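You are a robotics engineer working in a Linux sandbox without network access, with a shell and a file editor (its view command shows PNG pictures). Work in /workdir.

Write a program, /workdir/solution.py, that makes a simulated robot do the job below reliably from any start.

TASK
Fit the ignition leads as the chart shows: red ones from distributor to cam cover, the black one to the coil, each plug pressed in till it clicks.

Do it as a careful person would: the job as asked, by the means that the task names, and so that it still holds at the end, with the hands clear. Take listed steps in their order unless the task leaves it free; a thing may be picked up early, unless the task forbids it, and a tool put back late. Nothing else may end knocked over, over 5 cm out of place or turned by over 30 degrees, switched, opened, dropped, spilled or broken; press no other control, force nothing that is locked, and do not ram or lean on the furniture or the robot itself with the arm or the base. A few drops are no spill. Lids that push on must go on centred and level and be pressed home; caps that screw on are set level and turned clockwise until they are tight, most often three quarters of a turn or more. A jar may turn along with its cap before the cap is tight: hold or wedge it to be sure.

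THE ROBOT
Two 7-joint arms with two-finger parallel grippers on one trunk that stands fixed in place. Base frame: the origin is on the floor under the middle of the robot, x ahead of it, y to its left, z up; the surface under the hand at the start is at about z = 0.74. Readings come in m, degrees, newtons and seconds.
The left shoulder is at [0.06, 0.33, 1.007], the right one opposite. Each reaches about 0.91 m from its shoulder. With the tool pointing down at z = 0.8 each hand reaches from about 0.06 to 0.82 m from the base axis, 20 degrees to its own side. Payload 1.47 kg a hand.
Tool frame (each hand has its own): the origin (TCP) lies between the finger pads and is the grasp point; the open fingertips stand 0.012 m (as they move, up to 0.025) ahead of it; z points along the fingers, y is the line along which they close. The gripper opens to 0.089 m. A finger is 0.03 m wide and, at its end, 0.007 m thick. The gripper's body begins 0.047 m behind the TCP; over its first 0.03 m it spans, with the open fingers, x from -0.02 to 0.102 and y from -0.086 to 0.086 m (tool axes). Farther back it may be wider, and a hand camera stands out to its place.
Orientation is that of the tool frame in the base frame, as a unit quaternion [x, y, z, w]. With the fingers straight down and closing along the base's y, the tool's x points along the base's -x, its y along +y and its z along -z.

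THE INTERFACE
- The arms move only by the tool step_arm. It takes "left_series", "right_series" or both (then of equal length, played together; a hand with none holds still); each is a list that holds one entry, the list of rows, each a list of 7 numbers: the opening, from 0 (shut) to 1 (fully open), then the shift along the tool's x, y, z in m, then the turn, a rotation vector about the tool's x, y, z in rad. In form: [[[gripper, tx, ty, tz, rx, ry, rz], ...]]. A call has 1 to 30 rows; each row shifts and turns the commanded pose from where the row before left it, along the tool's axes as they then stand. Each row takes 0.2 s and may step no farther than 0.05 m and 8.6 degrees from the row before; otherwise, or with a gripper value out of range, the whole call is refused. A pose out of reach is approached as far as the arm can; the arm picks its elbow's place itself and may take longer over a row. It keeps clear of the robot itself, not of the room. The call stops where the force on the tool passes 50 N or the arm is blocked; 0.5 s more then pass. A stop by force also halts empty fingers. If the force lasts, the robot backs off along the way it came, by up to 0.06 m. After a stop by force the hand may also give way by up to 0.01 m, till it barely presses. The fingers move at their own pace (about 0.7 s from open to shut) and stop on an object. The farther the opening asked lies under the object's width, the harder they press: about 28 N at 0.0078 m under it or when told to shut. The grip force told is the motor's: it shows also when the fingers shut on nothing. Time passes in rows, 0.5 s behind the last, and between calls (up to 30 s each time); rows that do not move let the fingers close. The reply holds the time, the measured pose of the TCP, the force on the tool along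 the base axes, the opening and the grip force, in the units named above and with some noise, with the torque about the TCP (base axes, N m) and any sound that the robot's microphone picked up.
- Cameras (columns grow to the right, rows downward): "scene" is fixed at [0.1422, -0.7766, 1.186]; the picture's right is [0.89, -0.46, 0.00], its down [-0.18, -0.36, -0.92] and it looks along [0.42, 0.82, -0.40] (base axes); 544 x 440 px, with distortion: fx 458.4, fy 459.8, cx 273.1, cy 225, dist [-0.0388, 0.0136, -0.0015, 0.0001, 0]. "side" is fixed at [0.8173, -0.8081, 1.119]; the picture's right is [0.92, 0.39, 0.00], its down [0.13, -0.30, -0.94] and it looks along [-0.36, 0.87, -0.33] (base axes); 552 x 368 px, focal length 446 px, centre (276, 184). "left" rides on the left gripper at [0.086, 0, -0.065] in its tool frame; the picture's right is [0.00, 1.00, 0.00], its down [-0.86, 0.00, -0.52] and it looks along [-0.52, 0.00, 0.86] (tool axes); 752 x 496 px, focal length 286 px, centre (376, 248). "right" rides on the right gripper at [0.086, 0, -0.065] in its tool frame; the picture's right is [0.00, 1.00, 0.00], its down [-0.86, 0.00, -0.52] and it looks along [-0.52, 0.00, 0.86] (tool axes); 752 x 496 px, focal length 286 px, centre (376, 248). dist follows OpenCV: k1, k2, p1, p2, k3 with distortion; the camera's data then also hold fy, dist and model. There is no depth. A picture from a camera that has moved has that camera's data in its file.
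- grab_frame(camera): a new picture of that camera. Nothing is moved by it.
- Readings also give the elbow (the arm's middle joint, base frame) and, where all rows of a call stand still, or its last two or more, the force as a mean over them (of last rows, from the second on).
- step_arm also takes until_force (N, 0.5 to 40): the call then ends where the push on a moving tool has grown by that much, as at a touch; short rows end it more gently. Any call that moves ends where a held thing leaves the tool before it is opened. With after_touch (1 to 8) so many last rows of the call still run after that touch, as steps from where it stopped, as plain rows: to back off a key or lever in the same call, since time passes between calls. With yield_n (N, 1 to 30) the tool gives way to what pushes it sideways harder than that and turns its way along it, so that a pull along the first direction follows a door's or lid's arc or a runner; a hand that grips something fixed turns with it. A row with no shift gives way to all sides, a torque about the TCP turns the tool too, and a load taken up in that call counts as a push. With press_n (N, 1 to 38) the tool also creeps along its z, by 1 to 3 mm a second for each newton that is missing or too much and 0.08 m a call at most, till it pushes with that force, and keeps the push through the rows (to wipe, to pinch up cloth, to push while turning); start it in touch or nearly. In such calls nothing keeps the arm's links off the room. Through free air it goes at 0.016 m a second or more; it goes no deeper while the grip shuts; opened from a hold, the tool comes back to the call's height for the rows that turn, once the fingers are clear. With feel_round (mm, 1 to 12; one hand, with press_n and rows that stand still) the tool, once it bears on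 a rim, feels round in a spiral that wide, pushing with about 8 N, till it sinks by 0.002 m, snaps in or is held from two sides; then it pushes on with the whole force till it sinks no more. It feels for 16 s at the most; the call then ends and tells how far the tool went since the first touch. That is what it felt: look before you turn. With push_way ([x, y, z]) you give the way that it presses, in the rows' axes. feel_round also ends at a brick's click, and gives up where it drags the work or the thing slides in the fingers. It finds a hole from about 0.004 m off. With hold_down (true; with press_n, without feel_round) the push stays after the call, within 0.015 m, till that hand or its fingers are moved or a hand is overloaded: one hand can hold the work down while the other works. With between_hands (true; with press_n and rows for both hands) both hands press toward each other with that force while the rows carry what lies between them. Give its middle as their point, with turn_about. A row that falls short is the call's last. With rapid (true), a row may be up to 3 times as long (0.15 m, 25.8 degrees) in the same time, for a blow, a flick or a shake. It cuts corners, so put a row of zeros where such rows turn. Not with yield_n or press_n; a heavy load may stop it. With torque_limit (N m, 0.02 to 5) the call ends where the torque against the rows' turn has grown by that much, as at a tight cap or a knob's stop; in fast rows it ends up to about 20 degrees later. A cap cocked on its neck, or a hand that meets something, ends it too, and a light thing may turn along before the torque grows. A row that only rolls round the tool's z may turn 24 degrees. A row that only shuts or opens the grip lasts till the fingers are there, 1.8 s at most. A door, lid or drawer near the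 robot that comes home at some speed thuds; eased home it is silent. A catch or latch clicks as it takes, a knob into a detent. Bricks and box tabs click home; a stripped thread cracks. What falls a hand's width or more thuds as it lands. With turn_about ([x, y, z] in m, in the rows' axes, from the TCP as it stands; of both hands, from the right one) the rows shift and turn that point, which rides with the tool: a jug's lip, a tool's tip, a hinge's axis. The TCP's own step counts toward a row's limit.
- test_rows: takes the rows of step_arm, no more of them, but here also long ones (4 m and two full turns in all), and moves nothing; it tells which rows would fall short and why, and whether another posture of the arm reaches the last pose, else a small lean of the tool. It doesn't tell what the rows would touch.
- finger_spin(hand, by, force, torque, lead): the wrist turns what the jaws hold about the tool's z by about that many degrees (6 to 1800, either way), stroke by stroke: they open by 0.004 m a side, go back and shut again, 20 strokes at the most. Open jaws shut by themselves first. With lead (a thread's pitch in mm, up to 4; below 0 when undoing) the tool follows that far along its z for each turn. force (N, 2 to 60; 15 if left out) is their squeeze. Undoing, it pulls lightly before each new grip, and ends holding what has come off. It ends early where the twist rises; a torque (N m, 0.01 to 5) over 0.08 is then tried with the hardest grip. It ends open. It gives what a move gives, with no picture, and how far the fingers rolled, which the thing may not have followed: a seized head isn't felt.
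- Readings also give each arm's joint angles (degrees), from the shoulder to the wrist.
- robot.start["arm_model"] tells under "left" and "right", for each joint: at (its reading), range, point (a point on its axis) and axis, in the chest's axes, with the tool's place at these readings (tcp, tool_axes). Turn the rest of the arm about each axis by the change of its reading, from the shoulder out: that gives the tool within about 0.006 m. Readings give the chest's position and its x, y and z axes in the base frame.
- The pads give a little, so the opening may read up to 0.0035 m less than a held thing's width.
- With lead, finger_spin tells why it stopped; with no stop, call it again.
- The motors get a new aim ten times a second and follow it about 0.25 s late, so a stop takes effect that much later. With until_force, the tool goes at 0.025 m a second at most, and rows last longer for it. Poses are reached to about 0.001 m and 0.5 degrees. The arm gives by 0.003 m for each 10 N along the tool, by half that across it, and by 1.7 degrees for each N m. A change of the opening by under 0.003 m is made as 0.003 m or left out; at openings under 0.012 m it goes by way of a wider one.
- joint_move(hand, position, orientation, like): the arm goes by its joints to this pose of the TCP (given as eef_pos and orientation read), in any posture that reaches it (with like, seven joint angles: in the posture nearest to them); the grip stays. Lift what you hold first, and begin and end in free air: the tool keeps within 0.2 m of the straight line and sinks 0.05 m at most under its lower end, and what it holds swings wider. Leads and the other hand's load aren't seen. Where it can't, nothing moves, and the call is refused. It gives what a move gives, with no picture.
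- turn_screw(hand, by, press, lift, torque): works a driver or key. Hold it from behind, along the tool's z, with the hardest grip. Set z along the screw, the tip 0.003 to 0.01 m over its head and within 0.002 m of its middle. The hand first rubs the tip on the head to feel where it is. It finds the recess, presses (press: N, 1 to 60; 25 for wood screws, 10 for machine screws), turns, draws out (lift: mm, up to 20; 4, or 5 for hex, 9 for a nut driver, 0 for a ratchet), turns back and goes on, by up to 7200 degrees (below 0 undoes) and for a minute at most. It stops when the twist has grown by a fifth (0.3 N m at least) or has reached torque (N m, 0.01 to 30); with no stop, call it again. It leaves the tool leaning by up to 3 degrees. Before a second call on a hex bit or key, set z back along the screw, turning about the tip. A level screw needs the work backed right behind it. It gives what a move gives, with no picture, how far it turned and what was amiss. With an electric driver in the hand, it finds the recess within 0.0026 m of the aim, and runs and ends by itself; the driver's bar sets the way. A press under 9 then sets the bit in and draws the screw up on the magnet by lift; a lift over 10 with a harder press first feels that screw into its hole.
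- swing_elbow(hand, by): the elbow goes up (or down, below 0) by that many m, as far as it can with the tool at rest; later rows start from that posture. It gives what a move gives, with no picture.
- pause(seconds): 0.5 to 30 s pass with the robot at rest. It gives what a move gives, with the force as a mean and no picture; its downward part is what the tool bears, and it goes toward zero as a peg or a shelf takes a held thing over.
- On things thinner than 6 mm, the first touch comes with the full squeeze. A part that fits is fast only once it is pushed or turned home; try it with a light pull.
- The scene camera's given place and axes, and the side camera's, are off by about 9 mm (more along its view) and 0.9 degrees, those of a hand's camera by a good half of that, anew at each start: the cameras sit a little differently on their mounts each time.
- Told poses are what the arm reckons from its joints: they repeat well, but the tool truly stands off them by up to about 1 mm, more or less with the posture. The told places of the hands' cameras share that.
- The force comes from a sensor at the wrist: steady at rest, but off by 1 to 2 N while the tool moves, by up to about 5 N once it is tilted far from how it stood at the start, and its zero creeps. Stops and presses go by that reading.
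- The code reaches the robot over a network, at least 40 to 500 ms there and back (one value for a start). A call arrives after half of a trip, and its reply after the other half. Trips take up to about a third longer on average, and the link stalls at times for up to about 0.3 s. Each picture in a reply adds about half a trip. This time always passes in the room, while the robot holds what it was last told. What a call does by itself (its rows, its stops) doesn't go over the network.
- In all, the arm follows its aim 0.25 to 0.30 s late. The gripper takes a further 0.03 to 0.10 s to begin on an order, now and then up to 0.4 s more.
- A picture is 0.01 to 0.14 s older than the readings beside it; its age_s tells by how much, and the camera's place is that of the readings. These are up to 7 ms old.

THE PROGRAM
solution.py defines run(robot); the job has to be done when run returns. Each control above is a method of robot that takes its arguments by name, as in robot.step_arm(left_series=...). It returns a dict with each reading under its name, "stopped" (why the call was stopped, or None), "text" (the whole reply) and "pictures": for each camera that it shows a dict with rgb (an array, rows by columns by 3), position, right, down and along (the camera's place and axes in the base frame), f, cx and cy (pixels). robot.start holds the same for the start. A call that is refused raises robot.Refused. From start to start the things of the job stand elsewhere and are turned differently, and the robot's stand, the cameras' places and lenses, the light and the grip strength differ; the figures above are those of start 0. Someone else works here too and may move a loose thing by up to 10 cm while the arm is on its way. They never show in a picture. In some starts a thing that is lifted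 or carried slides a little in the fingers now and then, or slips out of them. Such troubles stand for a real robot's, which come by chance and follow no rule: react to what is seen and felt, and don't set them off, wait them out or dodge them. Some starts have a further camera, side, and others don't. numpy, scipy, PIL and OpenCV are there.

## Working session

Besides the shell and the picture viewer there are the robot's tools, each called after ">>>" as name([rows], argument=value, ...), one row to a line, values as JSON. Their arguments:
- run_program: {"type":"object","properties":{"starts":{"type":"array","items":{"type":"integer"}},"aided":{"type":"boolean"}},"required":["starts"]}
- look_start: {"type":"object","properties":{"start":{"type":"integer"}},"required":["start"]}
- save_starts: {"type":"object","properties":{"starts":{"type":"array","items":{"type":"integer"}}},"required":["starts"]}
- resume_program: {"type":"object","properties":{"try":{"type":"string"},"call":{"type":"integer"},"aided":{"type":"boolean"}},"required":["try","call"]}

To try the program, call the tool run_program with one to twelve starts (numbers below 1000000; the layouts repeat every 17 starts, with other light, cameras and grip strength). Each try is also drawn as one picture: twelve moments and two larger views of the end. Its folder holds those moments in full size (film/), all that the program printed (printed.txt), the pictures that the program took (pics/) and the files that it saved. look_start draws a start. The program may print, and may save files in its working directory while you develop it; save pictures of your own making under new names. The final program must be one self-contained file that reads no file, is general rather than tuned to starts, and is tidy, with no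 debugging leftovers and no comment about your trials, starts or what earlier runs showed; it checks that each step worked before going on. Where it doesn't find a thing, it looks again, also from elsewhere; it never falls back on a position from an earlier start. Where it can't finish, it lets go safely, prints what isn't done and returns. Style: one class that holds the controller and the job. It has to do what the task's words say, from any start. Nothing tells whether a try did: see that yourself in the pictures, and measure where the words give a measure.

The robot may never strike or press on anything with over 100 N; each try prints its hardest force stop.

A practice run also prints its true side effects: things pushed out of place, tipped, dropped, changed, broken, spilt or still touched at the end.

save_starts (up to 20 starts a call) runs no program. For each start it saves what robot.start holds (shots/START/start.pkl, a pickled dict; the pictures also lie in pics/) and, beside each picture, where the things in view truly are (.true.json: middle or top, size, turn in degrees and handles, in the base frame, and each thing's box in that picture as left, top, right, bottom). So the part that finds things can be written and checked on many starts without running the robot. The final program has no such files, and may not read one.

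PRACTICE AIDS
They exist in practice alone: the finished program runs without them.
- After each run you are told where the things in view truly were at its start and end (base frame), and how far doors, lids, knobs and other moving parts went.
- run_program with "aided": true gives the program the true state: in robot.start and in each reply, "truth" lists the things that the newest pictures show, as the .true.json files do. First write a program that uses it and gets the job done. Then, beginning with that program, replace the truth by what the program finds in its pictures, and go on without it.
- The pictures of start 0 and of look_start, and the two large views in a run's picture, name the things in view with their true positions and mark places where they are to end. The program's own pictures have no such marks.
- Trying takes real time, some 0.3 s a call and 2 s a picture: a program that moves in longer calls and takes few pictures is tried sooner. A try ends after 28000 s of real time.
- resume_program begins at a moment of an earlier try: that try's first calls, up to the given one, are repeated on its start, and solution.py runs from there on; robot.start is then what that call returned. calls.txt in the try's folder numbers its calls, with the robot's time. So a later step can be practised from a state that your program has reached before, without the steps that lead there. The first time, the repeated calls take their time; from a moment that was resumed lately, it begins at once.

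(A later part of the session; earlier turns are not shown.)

```bash
cd /workdir; cat src/00_head.py src/10_kin.py src/20_move.py
```

```text
"""Fit five ignition leads with two arms.

Words used throughout:
  plug   shoulder (centre of the boot's front face), axis (toward the pin) and colour
  slant  angle between the fingers and the perpendicular to the plug's axis
  row    the line of cam cover, distributor and coil; the lane is the strip of bench behind it
"""
import itertools
from types import SimpleNamespace as Record

import cv2
import numpy as np
from scipy import ndimage
from scipy.optimize import least_squares
from scipy.spatial.transform import Rotation

UP = np.array([0.0, 0.0, 1.0])
SIDE = {"left": 1, "right": -1}
OTHER = {"left": "right", "right": "left"}

# Gripper and hand camera, in the tool frame.
FULL_OPENING = 0.089
FINGER_TIP = 0.0245
FINGER_HALF_WIDTH = 0.015
CAMERA_PLACE = np.array([0.086, 0.0, -0.065])
CAMERA_AXES = Rotation.from_matrix([[0, -0.857, -0.515], [1, 0, 0], [0, -0.515, 0.857]]).as_matrix()

# Sizes of the parts.
BENCH = 0.74
SOCKET_HEIGHT = 0.10
TOWER_CIRCLE = 0.031
COVER_PITCH = 0.08
PIN_LENGTH, PIN_RADIUS = 0.014, 0.0035
BOOT_LENGTH, BOOT_RADIUS, BOOT_STRAIGHT, BOOT_END_RADIUS = 0.036, 0.008, 0.024, 0.0052
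CORD_RADIUS = 0.0035
LEAD_LENGTH = {"red": 0.625, "black": 0.365}
CHART_WIDTH, CHART_HEIGHT = 0.42, 0.33

ARCH_HEIGHT = {"red": 0.25, "black": 0.16}

# Use of the bench: leads wait in the yard, to the right of LANE_END, with their near plugs between these two y.
LANE_END = -0.36
YARD_DEPTHS = (-0.54, -0.41)
DRAG_HEIGHT = 0.022
HOVER = 0.045
LOOK_OPENING = 0.04

# Grips for dragging: distance behind the shoulder, opening, height of the fingertips, slants, yaws and cost.
# The later ones are for crowded plugs: they pass over a cord beside the boot, or take the pin.
DRAG_GRIPS = ((0.014, 0.027, 0.0, (40, 20, 0, 55), (0, -20, 20, -40, 40), 0.0),
              (0.022, 0.027, 0.0, (40, 20, 0, 55), (0, -20, 20, -40, 40), 0.2),
              (0.012, 0.021, 0.0, (40, 20, 0, 55), (0,), 0.5),
              (-0.005, 0.024, 0.0, (0,), (0,), 0.3),
              (0.012, 0.024, 0.0072, (0,), (0,), 0.4),
              (-0.005, 0.024, 0.0072, (0,), (0,), 0.6),
              (0.028, 0.024, 0.0072, (0,), (0,), 0.7),
              (-0.018, 0.0125, 0.0, (0,), (0,), 0.6),
              (-0.018, 0.0125, 0.0072, (0,), (0,), 0.9))

# Where the pin is tried, in mm toward the hand and across. The cord's spring tips the pin a little toward the hand.
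PROBES = ((-1, 0), (-3.2, 0), (1.2, 0), (-1, 1.9), (-1, -1.9), (-5.4, 0), (3.4, 0), (-3.2, 2), (-3.2, -2), (1.2, 2), (1.2, -2))

# The chart: seen from above, the towers follow the yellow band clockwise in this order.
FIRING_ORDER = (1, 3, 4, 2)
# Each lead with the socket that each hand fills. The hands come from behind the row, so the front towers go first.
LEADS = (("red", {"right": "T1", "left": "S1"}), ("red", {"right": "T2", "left": "S2"}),
         ("black", {"left": "C", "right": "coil"}),
         ("red", {"right": "T3", "left": "S3"}), ("red", {"right": "T4", "left": "S4"}))


class GiveUp(Exception):
    """The job can't be taken any further."""


def unit(v):
    v = np.asarray(v, float)
    return v / np.linalg.norm(v, axis=-1, keepdims=True)


def turn(vector):
    """Rotation matrix of a rotation vector."""
    return cv2.Rodrigues(np.asarray(vector, float))[0]


def turn_vector(matrix):
    return cv2.Rodrigues(np.ascontiguousarray(matrix))[0].ravel()


def heading(degrees):
    """Level unit vector at that angle from the base's x."""
    angle = np.radians(degrees)
    return np.stack([np.cos(angle), np.sin(angle), np.zeros_like(angle)], -1)


def bearing(way):
    return np.degrees(np.arctan2(way[1], way[0]))


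def dip(way):
    """Angle by which a unit vector points down."""
    return -np.degrees(np.arcsin(way[2]))


def box_distance(points, centre, half):
    over = np.abs(points - centre) - half
    return np.linalg.norm(np.maximum(over, 0), axis=-1) + np.minimum(over.max(-1), 0)


def post_distance(points, top, radius):
    """Distance to an upright cylinder that stands on the bench."""
    over = np.stack([np.linalg.norm(points[..., :2] - top[:2], axis=-1) - radius, points[..., 2] - top[2]], -1)
    return np.linalg.norm(np.maximum(over, 0), axis=-1) + np.minimum(over.max(-1), 0)


def plane_grid(x_range, y_range, z, step):
    x, y = np.meshgrid(np.arange(*x_range, step), np.arange(*y_range, step), indexing="ij")
    return np.stack([x, y, np.full_like(x, z)], -1)


def project(view, points):
    local = (np.asarray(points) - view.place) @ view.axes
    return view.centre + view.f * local[..., :2] / np.maximum(local[..., 2:], 1e-3)


def sample(view, image, points, outside=0.0):
    """Values of an image of that view where the points in space appear."""
    pixels = project(view, points).astype(np.float32)
    flat = pixels.reshape(-1, 2)
    flat = np.vstack([flat, np.zeros((-len(flat) % 1024, 2), np.float32)]).reshape(-1, 1024, 2)
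    values = cv2.remap(image, flat, None, cv2.INTER_LINEAR, borderValue=(outside,) * 4)
    values = values.reshape(-1, *image.shape[2:])[:pixels.size // 2]
    return values.reshape(pixels.shape[:-1] + image.shape[2:])


def look_pose(eye, target, fingers_side):
    """Tool pose that puts its camera at eye, facing target, with the fingers to that side of the picture."""
    along = unit(np.subtract(target, eye))
    down = unit(fingers_side - along * np.dot(along, fingers_side))
    axes = np.column_stack([np.cross(down, along), down, along]) @ CAMERA_AXES.T
    return eye - axes @ CAMERA_PLACE, axes


def grip_axes(axis, back, slant):
    """Tool axes for a plug along axis, with the hand on its back side and the camera toward the pin."""
    back = unit(back - axis * np.dot(axis, back))
    sin, cos = np.sin(np.radians(slant)), np.cos(np.radians(slant))
    x, z = axis * cos + back * sin, axis * sin - back * cos
    return np.column_stack([x, np.cross(z, x), z])


class LeadFitter:
    def __init__(self, robot):
        self.robot = robot
        self.state = robot.start
        self.arms = {hand: self.arm_model(hand) for hand in SIDE}
        self.opening = {hand: min(self.state[hand + "_opening"], FULL_OPENING) for hand in SIDE}
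        self.aim = {hand: self.pose(hand) for hand in SIDE}
        self.camera_error = {hand: np.zeros(6) for hand in SIDE}
        self.sockets = {}
        self.wood = {hand: (0.08, 0.14) for hand in SIDE}
        self.chart = None
        self.fitted = []
        self.misses = []
        self.trail = []
        self.snagged = False
        self.held = {}
        self.clicks = 0

    # ------------------------------------------------------------------ arm model and clearance

    def arm_model(self, hand):
        model = self.state["arm_model"][hand]
        axes, origin = np.array(self.state["chest axes"]).T, np.array(self.state["chest position"])
        return Record(at=np.radians(model["at"]), limits=np.radians(model["range"]),
                      points=np.array(model["point"]) @ axes.T + origin,
                      axes=unit(np.array(model["axis"]) @ axes.T), tcp=axes @ model["tcp"] + origin,
                      tool=Rotation.from_matrix(axes @ np.array(model["tool_axes"]).T).as_matrix())

    def forward(self, hand, joints):
        """Tool place and axes, and each joint's point and axis."""
        arm = self.arms[hand]
        rotation, shift = np.eye(3), np.zeros(3)
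        points, axes = np.empty((7, 3)), np.empty((7, 3))
        for i in range(7):
            points[i], axes[i] = rotation @ arm.points[i] + shift, rotation @ arm.axes[i]
            rotation = rotation @ turn(arm.axes[i] * (joints[i] - arm.at[i]))
            shift = points[i] - rotation @ arm.points[i]
        return rotation @ arm.tcp + shift, rotation @ arm.tool, points, axes

    def inverse(self, hand, place, axes, joints):
        """Joint angles near the given ones that reach the pose with the elbow up and not stretched, or None."""
        low, high = (self.arms[hand].limits + np.radians([10, -10])).T
        low[3] = np.radians(38)
        joints = np.clip(joints, low, high)
        for _ in range(40):
            at, tool, points, turns = self.forward(hand, joints)
            error = np.r_[place - at, 0.25 * turn_vector(axes @ tool.T)]
            if np.linalg.norm(error) < 5e-4:
                return joints
            jacobian = np.vstack([np.cross(turns, at - points).T, 0.25 * turns.T])
            jacobian[:, 2] *= 0.3
            step = jacobian.T @ np.linalg.solve(jacobian @ jacobian.T + 1e-4 * np.eye(6), error)
            step[2] *= 0.3
            joints = np.clip(joints + step * min(1.0, 0.5 / np.abs(step).max()), low, high)
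        return None

    def posture(self, hand, place, axes):
        """The upright posture in which all of the job is done, for that pose, or None."""
        shoulder = self.arms[hand].points[0]
        wrist = place - 0.25 * axes[:, 2] - shoulder
        if np.linalg.norm(wrist) > 0.73:
            return None
        joints = np.radians([0.0, 15, 0, 100, 0, 95, 0])
        joints[0] = np.arctan2(wrist[1], wrist[0]) * np.sign(self.arms[hand].axes[0][2])
        _, tool, _, turns = self.forward(hand, joints)
        swing = turn(np.cross(tool[:, 2], axes[:, 2])) @ tool[:, 0]
        joints[6] = np.arctan2(np.cross(swing, axes[:, 0]) @ axes[:, 2], swing @ axes[:, 0])
        joints[6] *= np.sign(turns[6] @ tool[:, 2])
        joints = self.inverse(hand, place, axes, joints)
        if joints is None or abs(joints[2]) > np.radians(45) or abs(joints[4]) > np.radians(110):
            return None
        return joints

    @staticmethod
    def hand_shape(opening):
        """Spheres (x, y, z, radius) in the tool frame that stand for the gripper; the first 8 are the fingertips."""
        inner, tip = opening / 2, FINGER_TIP - 1.6 * opening ** 2 + 0.0004
        knuckle = 0.046 + 0.37 * opening
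        half = [(x, inner + y, tip, 0.0) for x in (-FINGER_HALF_WIDTH, FINGER_HALF_WIDTH) for y in (0.0, 0.006)]
        half += [(x, inner + 0.007, z, 0.0) for x in (-FINGER_HALF_WIDTH, FINGER_HALF_WIDTH) for z in (0.01, -0.012)]
        half += [(0, inner + 0.005, 0.006, 0.009), (0, inner + 0.008, -0.018, 0.01),
                 (0, (inner + 0.008 + knuckle) / 2, -0.031, 0.009), (0, knuckle, -0.044, 0.009),
                 (0, 0.032, -0.068, 0.025), (0, 0.025, -0.105, 0.032), (0, 0.012, -0.145, 0.039)]
        spheres = [(x, sign * y, z, r) for x, y, z, r in half for sign in (-1, 1)]
        spheres += [(0, 0, -0.068, 0.025), (0, 0, -0.19, 0.042), (0, 0, -0.245, 0.048), (-0.046, 0, -0.095, 0.017),
                    (-0.046, 0, -0.113, 0.017), (0.097, 0, -0.084, 0.022), (0.062, 0, -0.11, 0.01)]
        return np.array(spheres)

    def fixtures(self):
        """The cam cover, the feet of distributor and coil as boxes (middle, half sizes), and the rest as posts."""
        cover, towers, coil = (self.sockets["S1"] + self.sockets["S4"]) / 2, self.sockets["C"], self.sockets["coil"]
        boxes = [(cover - (0.008, 0, 0.058), (0.057, 0.167, 0.05)), (cover - (0.008, 0, 0.086), (0.067, 0.177, 0.014)),
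                 (towers - 0.096 * UP, (0.038, 0.065, 0.004)), (coil - 0.096 * UP, (0.03, 0.048, 0.004))]
        posts = [(towers - 0.018 * UP, 0.046), (coil - 0.018 * UP, 0.026)]
        posts += [(top, 0.016 if name[0] == "S" else 0.0095) for name, top in self.sockets.items()]
        posts += [(self.sockets[name] + BOOT_LENGTH * UP, BOOT_RADIUS) for _, ends in self.fitted for name in ends.values()]
        return boxes, posts

    def room_distance(self, points):
        """Distance from points to the fixtures, the chart and the wall beside the cam cover."""
        if not self.sockets:
            return np.full(len(points), 1.0)
        boxes, posts = self.fixtures()
        wall = self.sockets["S1"][1] + 0.205
        parts = [box_distance(points, *box) for box in boxes] + [post_distance(points, *post) for post in posts]
        parts += [wall - points[:, 1], box_distance(points, (0.3, wall, 1.01), (1.0, 0.05, 0.025))]
        if self.chart is not None:
            parts.append(self.chart_distance(points))
        return np.min(parts, axis=0)

    def chart_distance(self, points):
        """The chart leans back from the front edge of its foot."""
        chart = self.chart
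        offset = points - chart.middle
        ahead = offset @ chart.facing + np.interp(offset[:, 2], (0.0, 0.01, 0.056, CHART_HEIGHT), (0.0, 0.005, 0.005, 0.115))
        beside = np.abs(offset @ np.cross(UP, chart.facing)) - CHART_WIDTH / 2 - 0.005
        over = np.stack([ahead, beside, offset[:, 2] - CHART_HEIGHT], -1)
        return np.linalg.norm(np.maximum(over, 0), axis=-1) + np.minimum(over.max(-1), 0)

    def arch_distance(self, points):
        """Distance from points to the space that the cords of the fitted leads arch through."""
        gaps = np.full(len(points), 1.0)
        for colour, ends in self.fitted:
            one, other = (self.sockets[name] for name in ends.values())
            half = np.abs(one - other) / 2 + (0.005, 0.01, ARCH_HEIGHT[colour] / 2)
            gaps = np.minimum(gaps, box_distance(points, (one + other) / 2 + half[2] * UP, half))
        return gaps

    def hand_clearance(self, place, axes, opening):
        """Least gap between the gripper and the room or the fitted leads; the fingers may touch the bench."""
        shape = self.hand_shape(opening)
        points = place + shape[:, :3] @ axes.T
        gaps = np.minimum(self.room_distance(points), self.arch_distance(points)) - shape[:, 3]
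        body = shape[:, 2] < -0.02
        return min(gaps.min(), (points[body, 2] - shape[body, 3]).min() - BENCH)

    def forearm(self, hand, joints):
        points = self.forward(hand, joints)[2]
        return np.linspace(points[3], points[4], 7)

    def arm_clearance(self, hand, joints):
        spots = self.forearm(hand, joints)
        gaps = np.minimum(self.room_distance(spots), spots[:, 2] - BENCH)
        return min(gaps[0] - 0.08, gaps.min() - 0.06)

    def arch_touch(self, hand, joints):
        """How far the forearm dips into the arches, which give way to it."""
        return max(0.05 - self.arch_distance(self.forearm(hand, joints)).min(), 0.0)

    def usable(self, hand, place, axes, opening, gap):
        """The posture for a pose that is in reach and that far clear of the room, or None."""
        if self.hand_clearance(place, axes, opening) < gap:
            return None
        joints = self.posture(hand, place, axes)
        return joints if joints is not None and self.arm_clearance(hand, joints) > 0 else None

    # ------------------------------------------------------------------ motion

    def pose(self, hand):
        return (np.array(self.state[hand + "_eef_pos"]),
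                Rotation.from_quat(self.state[hand + "_orientation"]).as_matrix())

    def joints(self, hand):
        return np.radians(self.state[hand + "_joint angles"])

    def force(self, hand):
        return np.array(self.state[hand + "_force"])

    def take_reply(self, reply):
        self.state = reply
        heard = " ".join(line for line in reply["text"].split("\n") if line.startswith("heard"))
        self.clicks += "snap" in heard or "click" in heard

    @staticmethod
    def between(start, end, step, angle, count=1):
        """At least count poses along the straight way from start to end, at most step m and angle degrees apart."""
        swing = turn_vector(start[1].T @ end[1])
        count = max(np.linalg.norm(end[0] - start[0]) / step, np.degrees(np.linalg.norm(swing)) / angle, count)
        shares = np.linspace(0, 1, int(np.ceil(count)) + 1)[1:]
        return [(start[0] + (end[0] - start[0]) * k, start[1] @ turn(swing * k)) for k in shares]

    def play(self, stops, step=0.035, angle=7.0, **options):
        """Run one or both tools through stops, each a pose per hand; False if the robot ended it on the way."""
        last = {hand: self.aim[hand] for hand in stops[0]}
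        rows = {hand: [] for hand in last}
        for stop in stops:
            count = max(len(self.between(last[hand], stop[hand], step, angle)) for hand in last)
            for hand in last:
                for place, axes in self.between(last[hand], stop[hand], step, angle, count):
                    shift, swing = last[hand][1].T @ (place - last[hand][0]), turn_vector(last[hand][1].T @ axes)
                    rows[hand].append([self.opening[hand] / FULL_OPENING, *shift.tolist(), *swing.tolist()])
                    last[hand] = place, axes
        for first in range(0, max(map(len, rows.values())), 30):
            series = {hand + "_series": [rows[hand][first:first + 30]] for hand in rows}
            self.take_reply(self.robot.step_arm(**series, **options))
            if self.state["stopped"] or "out of reach" in self.state["text"]:
                self.aim.update({hand: self.pose(hand) for hand in last})
                return False
        self.aim.update(last)
        return True

    def follow(self, hand, poses, **options):
        return self.play([{hand: pose} for pose in poses], **options)

    def shift(self, hand, by, **options):
        place, axes = self.aim[hand]
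        return self.follow(hand, [(place + by, axes)], **options)

    def settle(self, hand, place, axes, tolerance=0.0005):
        """Go to a pose and trim what is left between the aim and the reading."""
        self.follow(hand, [(place, axes)], step=0.02)
        for _ in range(3):
            at, tool = self.pose(hand)
            if np.linalg.norm(at - place) < tolerance:
                break
            self.follow(hand, [(self.aim[hand][0] + place - at, axes @ tool.T @ self.aim[hand][1])])
            if np.linalg.norm(self.aim[hand][0] - place) > 0.003:
                break

    def set_opening(self, hand, width):
        self.opening[hand] = width
        self.follow(hand, [self.aim[hand]])
        return self.state[hand + "_opening"]

    def swing_to(self, hand, place, axes, joints):
        """Joint move, which also puts the elbow back into its upright posture."""
        self.take_reply(self.robot.joint_move(hand=hand, position=place.tolist(), like=np.degrees(joints).tolist(),
                                              orientation=Rotation.from_matrix(axes).as_quat().tolist()))
        self.aim[hand] = self.pose(hand) if self.state["stopped"] else (place, axes)
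        return not self.state["stopped"]

    def joint_clearance(self, hand, start, end):
        """Least gap to the room while the arm goes by its joints from one posture to another."""
        least = 1.0
        for share in np.linspace(0, 1, 14):
            joints = start + (end - start) * share
            place, axes = self.forward(hand, joints)[:2]
            least = min(least, self.hand_clearance(place, axes, self.opening[hand]), place[2] - BENCH - 0.04,
                        self.arm_clearance(hand, joints) + 0.02)
        return least

    def travel(self, hand, place, axes):
        """Take the empty hand to a pose: up, across by the joints, and down. False if that didn't work."""
        best, (here, tool) = None, self.aim[hand]
        for level in (0.0, 0.87, 0.92, 0.97, 1.03, 1.1, 1.18):
            over_here, over_there = (np.r_[p[:2], max(p[2], level)] for p in (here, place))
            start, end = self.inverse(hand, over_here, tool, self.joints(hand)), self.posture(hand, over_there, axes)
            if level == 0:
                start = self.joints(hand)
            if start is None or end is None:
                continue
            gap = min(self.joint_clearance(hand, start, end), 0.03)
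            if best is None or gap > best[0] + 0.003:
                best = gap, over_here, over_there, end
            if gap == 0.03:
                break
        if best is None:
            return False
        _, over_here, over_there, end = best
        if over_here[2] > here[2] and not self.follow(hand, [(over_here, tool)]):
            return False
        try:
            arrived = self.swing_to(hand, over_there, axes, end)
        except self.robot.Refused:
            return False
        return arrived and (over_there[2] == place[2] or self.follow(hand, [(place, axes)]))

    def look(self, hand, eye, target, fingers_side):
        """Picture from there, or None if the hand can't get there."""
        place, axes = look_pose(np.asarray(eye, float), target, np.asarray(fingers_side, float))
        if self.usable(hand, place, axes, self.opening[hand], 0.015) is None or not self.travel(hand, place, axes):
            return None
        return self.picture(hand)

    def look_down(self, hand, x, y, height):
        """Picture straight down on the bench; the hand stays nearer the robot where it has to."""
        for back in (0.0, 0.05, 0.1, 0.15):
            view = self.look(hand, (x - back, y, BENCH + height), (x - back / 3, y, BENCH), (-1, 0, 0))
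            if view is not None:
                return view
        return None
```

```bash
cd /workdir; cat src/30_sockets.py src/35_survey.py src/40_leads.py
```

```text
    # ------------------------------------------------------------------ pictures, sockets and camera calibration

    def picture(self, hand):
        picture = self.robot.grab_frame(camera=hand)["pictures"][hand]
        return self.make_view(hand, picture, self.state[hand + "_opening"])

    def make_view(self, hand, picture, opening):
        told_axes = Rotation.from_matrix(np.column_stack([picture[k] for k in ("right", "down", "along")])).as_matrix()
        view = Record(hand=hand, rgb=picture["rgb"].astype(np.float32), f=picture["f"], opening=opening,
                      centre=np.array([picture["cx"], picture["cy"]]) - 0.5, told=(np.array(picture["position"]), told_axes))
        return self.correct_view(view, self.camera_error[hand])

    @staticmethod
    def correct_view(view, error):
        place, axes = view.told
        view.place, view.axes = place + axes @ error[:3], axes @ turn(error[3:])
        return view

    @staticmethod
    def roundness(image, step):
        """Share of the contrast round each pixel of a top view that rings of a socket's size explain."""
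        reach = int(0.0082 / step)
        y, x = np.mgrid[-reach:reach + 1, -reach:reach + 1] * step
        radius = np.hypot(x, y)
        inside = radius <= 0.0082
        knots = (0, 0.0032, 0.004, 0.0048, 0.0056, 0.0064)
        shapes = [np.ones_like(x), x, y] + [np.interp(radius, knots, ring) for ring in np.eye(6)[1:]]
        image = cv2.GaussianBlur(image.astype(float), (0, 0), 0.0007 / step)
        parts = []
        for column in np.linalg.qr(np.array([shape[inside] for shape in shapes]).T)[0].T:
            kernel = np.zeros_like(x)
            kernel[inside] = column
            parts.append((cv2.filter2D(image, -1, kernel) ** 2).sum(-1))
        total = cv2.filter2D((image ** 2).sum(-1), -1, inside.astype(float)) - sum(parts[:3])
        return sum(parts[3:]) / (total + 20.0 * inside.sum())

    def round_marks(self, view, grid, step, least):
        """Places (n, 3) and scores of the socket-like marks on a level grid."""
        score = self.roundness(sample(view, view.rgb, grid), step)
        peaks = (score == ndimage.maximum_filter(score, int(0.008 / step) | 1)) & (score > least)
        peaks[[0, -1], :] = peaks[:, [0, -1]] = False
        places = []
        for i, j in np.argwhere(peaks):
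            lines = score[i - 1:i + 2, j], score[i, j - 1:j + 2]
            fine = [(c - a) / (2 * max(2 * b - a - c, 1e-9)) for a, b, c in lines]
            places.append(grid[i, j] + step * np.r_[fine, 0])
        return np.array(places).reshape(-1, 3), score[peaks]

    def find_sockets(self, views):
        """Rough places of all ten sockets from the patterns that they form, or None."""
        grid = plane_grid((0.18, 0.66), (-0.45, 0.5), BENCH + SOCKET_HEIGHT, 0.001)
        marks = [(view, *self.round_marks(view, grid, 0.001, 0.6)) for view in views]
        best = {"towers": (3.3, None), "cover": (3.0, None), "coil": (0.7, None)}

        def consider(kind, score, found):
            if score > best[kind][0]:
                best[kind] = score, found

        def match(places, scores, wanted, slack):
            gaps = np.linalg.norm(places[:, None] - wanted, axis=-1)
            hit, near = gaps.min(0) < slack, gaps.argmin(0)
            return (scores[near] * hit).sum(), np.where(hit[:, None], places[near], wanted)

        for view, places, scores in marks:
            for i, j in itertools.permutations(range(len(places)), 2):
                way = places[j] - places[i]
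                length = np.linalg.norm(way)
                if abs(length - TOWER_CIRCLE) < 0.003:
                    ring = [np.zeros(3)] + [turn(-UP * k * np.pi / 2) @ way for k in range(4)]
                    consider("towers", *match(places, scores, places[i] + ring, 0.003))
                if abs(length - 3 * COVER_PITCH) < 0.014:
                    score, line = match(places, scores, places[i] + np.outer(range(4), way / 3), 0.003)
                    if all(self.has_dark_collar(view, place) for place in line):
                        consider("cover", score, line)
        towers, cover = best["towers"][1], best["cover"][1]
        if towers is None or cover is None:
            return None
        for view, places, scores in marks:
            for place, score in zip(places, scores):
                if np.linalg.norm(place - towers[0]) > 0.08 and self.stands_on_blue(view, place):
                    consider("coil", score, place)
        if best["coil"][1] is None:
            return None
        if np.linalg.norm(cover[0] - towers[0]) < np.linalg.norm(cover[3] - towers[0]):
            cover = cover[::-1]
        found = {"C": towers[0], "coil": best["coil"][1]}
        found.update({f"S{k + 1}": place for k, place in enumerate(cover)})
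        found.update({f"T{number}": place for number, place in zip(FIRING_ORDER, towers[1:])})
        return found

    @staticmethod
    def has_dark_collar(view, place):
        ring = heading(np.arange(0, 360, 20))
        collar, around = (np.median(sample(view, view.rgb, place + ring * r).mean(-1)) for r in (0.011, 0.026))
        return collar < 0.85 * around

    @staticmethod
    def stands_on_blue(view, place):
        """Whether a mark is the tip of the coil: grey itself, with the blue can under it."""
        ring = heading(np.arange(0, 360, 15))
        can = sample(view, view.rgb, place - 0.03 * UP + ring * 0.019) + 4
        tip = sample(view, view.rgb, place + ring * 0.007) + 4
        blue = np.log(can[:, 2] / can[:, 0])
        return np.percentile(blue, 35) > 0.2 and np.median(np.log(tip[:, 2] / tip[:, 0])) < np.median(blue) - 0.15

    def sight_sockets(self, view, sockets, slack):
        """Pixels of the sockets that show clearly; each part's pattern may lie up to slack off its expected place."""
        seen, size = {}, np.array(view.rgb.shape[1::-1])
        for part in (("coil",), ("C", "T1", "T2", "T3", "T4"), ("S1", "S2", "S3", "S4")):
            wanted = np.array([sockets[name] for name in part])
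            low, high = wanted.min(0) - slack - 0.009, wanted.max(0) + slack + 0.009
            grid = plane_grid((low[0], high[0]), (low[1], high[1]), wanted[:, 2].mean(), 0.0005)
            places, scores = self.round_marks(view, grid, 0.0005, 0.72)
            ways, pixels = view.place - places, project(view, places)
            good = (np.linalg.norm(ways, axis=1) < 0.42) & (ways[:, 2] > 0.45 * np.linalg.norm(ways, axis=1))
            good &= (pixels > 12).all(1) & (pixels < size - 12).all(1)
            if len(part) == 1:
                good &= np.array([self.stands_on_blue(view, place) for place in places], bool)
            offsets, scores, pixels = places[good, None] - wanted, scores[good], pixels[good]
            best, sighted = 0.0, {}
            for i, j in np.argwhere(np.linalg.norm(offsets, axis=-1) < slack):
                gaps = np.linalg.norm(offsets - offsets[i, j], axis=-1)
                hit = gaps.min(0) < np.minimum(0.002 + 0.1 * np.linalg.norm(wanted - wanted[j], axis=1), slack)
                total = scores[gaps.argmin(0)] @ hit
                if total > best and hit.sum() >= len(part) // 2:
                    best, sighted = total, {name: pixels[k] for name, k, ok in zip(part, gaps.argmin(0), hit) if ok}
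            seen.update(sighted)
        return seen

    def calibrate(self, hand, views):
        """Fit the hand camera's mounting error and the sockets' places, as that arm reckons them, to its views.

        Returns the places of the sockets that at least two views agree on.
        """
        names, sockets = list(self.sockets), dict(self.sockets)
        rough, error = np.array([self.sockets[name] for name in names]), np.zeros(6)
        for slack in (0.035, 0.012, 0.003):
            sights = [self.sight_sockets(self.correct_view(view, error), sockets, slack) for view in views]

            def residuals(x):
                places, wobble = dict(zip(names, x[6:36].reshape(-1, 3))), x[36:].reshape(-1, 6)
                parts = [x[:3] / 0.005, x[3:6] / 0.01, (x[6:36].reshape(-1, 3) - rough).ravel() / 0.02,
                         (x[8:36:3] - BENCH - SOCKET_HEIGHT) / 0.001, (x[8:36:3] - x[8:36:3].mean()) / 0.0002,
                         wobble[:, :3].ravel() / 0.0004, wobble[:, 3:].ravel() / 0.001]
                for view, seen, extra in zip(views, sights, wobble):
                    self.correct_view(view, x[:6] + extra)
                    parts += [(project(view, places[name]) - pixel) / 0.3 for name, pixel in seen.items()]
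                return np.concatenate(parts)

            start = np.r_[error, np.ravel([sockets[name] for name in names]), np.zeros(6 * len(views))]
            fit = least_squares(residuals, start, loss="soft_l1", f_scale=3, x_scale=0.001, max_nfev=40)
            error, sockets = fit.x[:6], dict(zip(names, fit.x[6:36].reshape(-1, 3)))
        for view in views:
            self.correct_view(view, error)
        self.camera_error[hand] = error
        return {name: sockets[name] for name in names if sum(name in seen for seen in sights) >= 2}

    def banded_tower(self, views):
        """Name of the tower whose side shows the most yellow, or None."""
        yellow = {}
        for number in FIRING_ORDER:
            top, shares = self.sockets[f"T{number}"], []
            for view in views:
                way = view.place - top
                if np.linalg.norm(way) < 0.4 and unit(way)[2] < 0.9:
                    ring = heading(np.degrees(np.arctan2(way[1], way[0])) + np.arange(-50, 51, 10)) * 0.0097
                    wall = sample(view, view.rgb, top + ring[:, None] - np.outer(np.arange(0.002, 0.018, 0.001), UP)) + 6
                    shares.append(np.mean((wall[..., 1] > 1.7 * wall[..., 2]) & (wall[..., 1] > 0.65 * wall[..., 0])))
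            yellow[f"T{number}"] = np.mean(shares) if shares else 0.0
        first, second = sorted(yellow, key=yellow.get, reverse=True)[:2]
        return first if yellow[first] > 0.05 + 2 * yellow[second] else None

    def survey(self):
        """Find the sockets, calibrate both hand cameras on them and number the towers."""
        views = [self.make_view(hand, self.state["pictures"][hand], self.opening[hand]) for hand in SIDE]
        for hand in SIDE:
            self.look_down(hand, 0.4, 0.32 if hand == "left" else -0.45, 0.38)
        sockets = self.find_sockets(views)
        for off, x in itertools.product((0.0, 0.06), (0.4, 0.48)):
            if sockets is not None:
                break
            more = [self.look_down("left", x, 0.24 + off, 0.34), self.look_down("right", x, -0.12 - off, 0.34)]
            views += [view for view in more if view is not None]
            sockets = self.find_sockets(views)
        if sockets is None:
            raise GiveUp("the sockets were not found")
        self.sockets = sockets
        for hand in SIDE:
            views += self.measure_sockets(hand, [view for view in views if view.hand == hand])
            self.rest(hand)
        self.number_towers(views)

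    def measure_sockets(self, hand, earlier):
        """Look at the sockets that this hand is to fill from several sides, till all are measured; returns the views."""
        own = {name for name in self.sockets if (name[0] == "S") == (hand == "left")}
        middle = np.mean([self.sockets[name] for name in own], axis=0) - (0, 0.02 * (hand == "right"), 0)
        close, side = [], SIDE[hand]
        for ways in ([(-90 * side, 0.11, 0.19), (80 * side, 0.11, 0.19), (0, 0.13, 0.11), (0, 0.08, 0.19)],
                     [(-45 * side, 0.12, 0.16), (45 * side, 0.12, 0.16), (0, 0.12, 0.24)]):
            more = [self.look(hand, middle + heading(angle) * out + UP * up, middle, -heading(angle)) for angle, out, up in ways]
            close += [view for view in more if view is not None]
            measured = self.calibrate(hand, close + earlier[:1]) if len(close) >= 3 else {}
            if own <= set(measured):
                self.sockets.update({name: measured[name] for name in own})
                return close
        raise GiveUp("the sockets could not be measured")

    def number_towers(self, views):
        first = self.banded_tower(views)
        for angle in (-60, 60, -120, 0):
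            if first is not None:
                break
            view = self.look("right", self.sockets["C"] + heading(angle) * 0.13 + UP * 0.12, self.sockets["C"], -heading(angle))
            first = self.banded_tower([view]) if view is not None else None
        if first is None:
            raise GiveUp("the tower with the yellow band was not found")
        order = np.roll(FIRING_ORDER, -FIRING_ORDER.index(int(first[1])))
        self.sockets.update({f"T{new}": self.sockets[f"T{old}"] for new, old in zip(FIRING_ORDER, order)})

    def rest(self, hand):
        """Put the hand out of the other's way, with its camera over its end of the lane."""
        spot = np.r_[self.sockets["C"][:2] + (0.11, 0.39 if hand == "left" else -0.3), BENCH]
        place, axes = look_pose(spot + (0.11, 0, 0.36), spot, heading(180))
        if np.linalg.norm(place - self.aim[hand][0]) > 0.01 and not self.travel(hand, place, axes):
            self.shift(hand, 0.05 * UP)
            self.travel(hand, place, axes)
        if self.opening[hand] < FULL_OPENING:
            self.set_opening(hand, FULL_OPENING)
    # ------------------------------------------------------------------ seeing the leads

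    def bench_grid(self, z, step):
        """Points over the part of the bench on which leads can lie."""
        row = self.sockets["C"][0]
        return plane_grid((row - 0.105, row + 0.48), (-1.25, self.sockets["S1"][1] + 0.19), z, step)

    def free_sight(self, view):
        """Mask of the pixels that show neither the hand's own fingers nor a fixture."""
        free = np.ones(view.rgb.shape[:2], np.uint8)
        tool = view.told[1] @ CAMERA_AXES.T
        origin, inner = view.told[0] - tool @ CAMERA_PLACE, view.opening / 2
        tip = FINGER_TIP - 1.6 * view.opening ** 2 + 0.0015
        outlines = ([(inner - 0.0015, tip), (inner + 0.008, tip), (inner + 0.016, 0.008), (inner + 0.018, -0.016), (inner - 0.0015, -0.016)],
                    [(inner, -0.01), (inner + 0.021, -0.01), (0.062 + 0.37 * view.opening, -0.046), (0.012, -0.046)])
        hulls = [origin + np.array([(x, side * y, z) for y, z in outline for x in (-0.016, 0.016)]) @ tool.T
                 for outline in outlines for side in (-1, 1)]
        boxes, posts = self.fixtures()
        hulls += [middle + np.array(list(itertools.product((-1, 1), repeat=3))) * half for middle, half in boxes]
        for top, radius in posts:
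            ring = top + heading(np.arange(0, 360, 20)) * (radius + 0.001)
            hulls.append(np.vstack([ring, ring - UP * (top[2] - BENCH)]))
        for hull in hulls:
            if ((hull - view.place) @ view.axes[:, 2] > 0.01).any():
                pixels = np.clip(project(view, hull), -20000, 20000).round().astype(np.int32)
                cv2.fillConvexPoly(free, cv2.convexHull(pixels), 0)
        return cv2.erode(free, np.ones((3, 3), np.uint8)).astype(np.float32)

    def tints(self, view):
        """How much each pixel looks like red rubber, black rubber, brass or white card, judged against the wood of the bench."""
        if not hasattr(view, "tints"):
            red, green, blue = cv2.GaussianBlur(view.rgb, (0, 0), 0.7).transpose(2, 0, 1) + 6
            redness, yellowness = (red - green) / (red + green), (green - blue) / (green + blue)
            free = self.free_sight(view)
            wood = sample(view, np.dstack([redness, yellowness, free]), self.bench_grid(BENCH, 0.008)).reshape(-1, 3)
            wood = wood[(wood[:, 2] > 0.99) & (wood[:, 1] > 0.04) & (wood[:, 0] < 0.2)]
            if len(wood) > 200:
                self.wood[view.hand] = np.median(wood[:, :2], axis=0)
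            wood_red, wood_yellow = self.wood[view.hand]
            reach = int(np.clip(0.028 * view.f / (view.place[2] - BENCH), 21, 81)) | 1
            shade = red / cv2.morphologyEx(red, cv2.MORPH_CLOSE, np.ones((reach, reach), np.uint8))
            warmth = (redness + yellowness) / (wood_red + wood_yellow)
            tints = {"red": (redness - wood_red - 0.12) / 0.2,
                     "black": np.minimum((0.85 - shade) / 0.28, np.minimum((0.95 - warmth) / 0.45, (warmth + 1.3) / 0.4)),
                     "brass": np.minimum((yellowness - wood_yellow - 0.03) / 0.12, (wood_red + 0.24 - redness) / 0.1),
                     "card": np.minimum((0.85 - warmth) / 0.35, (shade - 0.55) / 0.2)}
            view.tints = {name: np.clip(tint, 0, 1).astype(np.float32) for name, tint in tints.items()}
            view.free = free
        return view.tints

    def find_plugs(self, view, near=None):
        """The plugs that lie on the bench in a view, or within 0.15 m of a place, the clearest first."""
        tints, grid = self.tints(view), self.bench_grid(BENCH + BOOT_RADIUS, 0.002)
        parts = ([(t, r) for t in (-3, -8, -13, -18, -23) for r in (-5, 0, 5)] + [(-29, -3), (-29, 3), (-34, 0), (-42, 0)],
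                 [(t, r) for t in (4, 7, 10) for r in (-2, 0, 2)],
                 [(t, r) for t in (3.5, 8) for r in (-6.5, 6.5)],
                 [(t, r) for t in (-4, -12, -20) for r in (-11.5, 11.5)] + [(-40, -9), (-40, 9)])
        axes = heading(np.arange(0, 360, 6))
        offsets = [0.001 * np.einsum("pk,kad->apd", np.array(part) + (13, 0), np.stack([axes, np.cross(UP, axes)])) for part in parts]
        plugs = []
        for colour in ("red", "black"):
            tint = tints[colour] * view.free
            thick = cv2.blur(sample(view, tint, grid), (5, 5)) > 0.72
            if near is not None:
                thick &= np.linalg.norm(grid - near, axis=-1) < 0.15
            middles = grid[thick]
            if not len(middles):
                continue
            boot, pin, front, flank = (sample(view, tint, middles[:, None, None] + offset).mean(-1) for offset in offsets)
            brass, shown = (sample(view, image, middles[:, None, None] + offsets[1]).mean(-1) for image in (tints["brass"], view.free))
            scores = (boot - pin - 0.5 * front - 0.5 * flank + 0.5 * np.minimum(brass, 0.6)) * (shown > 0.9) * (brass > 0.15)
            while scores.max() > 0.88:
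                i, j = np.unravel_index(scores.argmax(), scores.shape)
                plugs.append(Record(colour=colour, shoulder=middles[i] + 0.013 * axes[j], axis=axes[j], score=scores[i, j]))
                gaps = middles - middles[i]
                scores[np.hypot(gaps @ axes[j] / 0.03, gaps @ np.cross(UP, axes[j]) / 0.012) < 1] = 0
        return sorted(plugs, key=lambda plug: -plug.score)

    @staticmethod
    def plug_outline(view, rays, shoulder, axis):
        """How far each ray passes outside the boot and outside the pin (in pixels), and where along the axis it passes."""
        offset, across = view.place - shoulder, np.cross(rays, axis)
        sin = np.maximum(np.linalg.norm(across, axis=1), 0.05)
        cos = rays @ axis
        beside = np.abs(across @ offset) / sin
        along = (offset @ axis - cos * (rays @ offset)) / sin ** 2

        def cylinder(radius, start, end):
            bulge = np.abs(cos) * np.sqrt(np.maximum(radius ** 2 - beside ** 2, 0))
            return np.maximum(beside - radius, np.maximum(start - along, along - end) * sin - bulge)

        radius = np.interp(-along, (BOOT_STRAIGHT, BOOT_LENGTH), (BOOT_RADIUS, BOOT_END_RADIUS))
        scale = view.f / abs(offset @ view.axes[:, 2])
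        return cylinder(radius, -1.0, 0.0) * scale, cylinder(PIN_RADIUS, 0.0, PIN_LENGTH - 0.0005) * scale, along

    def fit_plug(self, views, plug):
        """The plug with its pose fitted to its outline in the views; with only one view it is taken to lie flat."""
        shoulder, axis = plug.shoulder, plug.axis
        leeway = (0.0001, 0.0001) if len(views) == 1 else (0.0007, 0.01)
        for margin in (7.0, 4.0) if len(views) == 1 else (12.0, 7.0, 4.0):
            data = []
            for view in views:
                tints = self.tints(view)
                middle = project(view, shoulder - 0.01 * axis).round().astype(int)
                reach = int(0.035 * view.f / np.linalg.norm(view.place - shoulder)) + 10
                rows, columns = np.nonzero(view.free[max(middle[1] - reach, 0):max(middle[1] + reach, 0),
                                                     max(middle[0] - reach, 0):max(middle[0] + reach, 0)])
                rows, columns = rows + max(middle[1] - reach, 0), columns + max(middle[0] - reach, 0)
                rays = unit(np.column_stack([(np.column_stack([columns, rows]) - view.centre) / view.f, np.ones(len(rows))])) @ view.axes.T
                boot, pin, along = self.plug_outline(view, rays, shoulder, axis)
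                keep = (np.minimum(boot, pin) < margin) & (along > 0.003 - BOOT_LENGTH)
                data.append((view, rays[keep], tints[plug.colour][rows, columns][keep], tints["brass"][rows, columns][keep]))
            tilts = np.linalg.svd(axis[None])[2][1:]

            def pose(x, shoulder=shoulder, axis=axis, tilts=tilts):
                return shoulder + x[:3] * 0.001, unit(axis + x[3:] @ tilts * 0.03)

            def residuals(x):
                at, way = pose(x)
                parts = [np.array([at[2] - BENCH - BOOT_RADIUS, way[2] * 0.03]) / leeway, x * 0.03]
                for view, rays, rubber, brass in data:
                    boot, pin = (1 / (1 + np.exp(np.clip(gap / (margin / 7), -30, 30))) for gap in self.plug_outline(view, rays, at, way)[:2])
                    if (view.place - at) @ way > 0:
                        boot = boot * (1 - pin)
                    else:
                        pin = pin * (1 - boot)
                    parts += [boot - rubber, 0.4 * (pin - brass)]
                return np.concatenate(parts)

            fit = least_squares(residuals, np.zeros(5), max_nfev=25)
            shoulder, axis = pose(fit.x)
        count = sum(len(rays) for _, rays, _, _ in data)
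        return Record(colour=plug.colour, shoulder=shoulder, axis=axis, score=plug.score,
                      misfit=2 * fit.cost / count if count > 150 else 1.0)

    def find_chart(self, views):
        """Place the chart by the straight front edge of its foot, where the wood ends and the card begins."""
        row, best = self.sockets["C"][0], (0.3, None)
        for angle in np.arange(-30, 31, 1.5):
            back, along = heading(angle), heading(angle + 90)
            grid = plane_grid((0.14, 0.5), (-0.5, 0.5), 0.0, 0.004)
            grid = grid[..., :1] * back + grid[..., 1:2] * along + (row, 0, BENCH + 0.002)
            card = sum(sample(view, self.tints(view)["card"] * view.free, grid) for view in views)
            shown = sum(sample(view, view.free, grid) for view in views)
            card = cv2.blur(np.where(shown > 0.9, card / np.maximum(shown, 0.9), np.float32(0.0)), (1, 4))
            edge = np.where(shown[4:] > 0.9, np.minimum(card[4:] - card[:-4], card[4:] - 0.3), np.float32(0.15))
            edge = cv2.blur(edge, (int(CHART_WIDTH / 0.004), 1))
            i, j = np.unravel_index(edge.argmax(), edge.shape)
            if edge[i, j] > best[0]:
                best = edge[i, j], Record(middle=grid[i + 2, j], facing=-back)
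        if best[1] is not None:
            self.chart = best[1]
```

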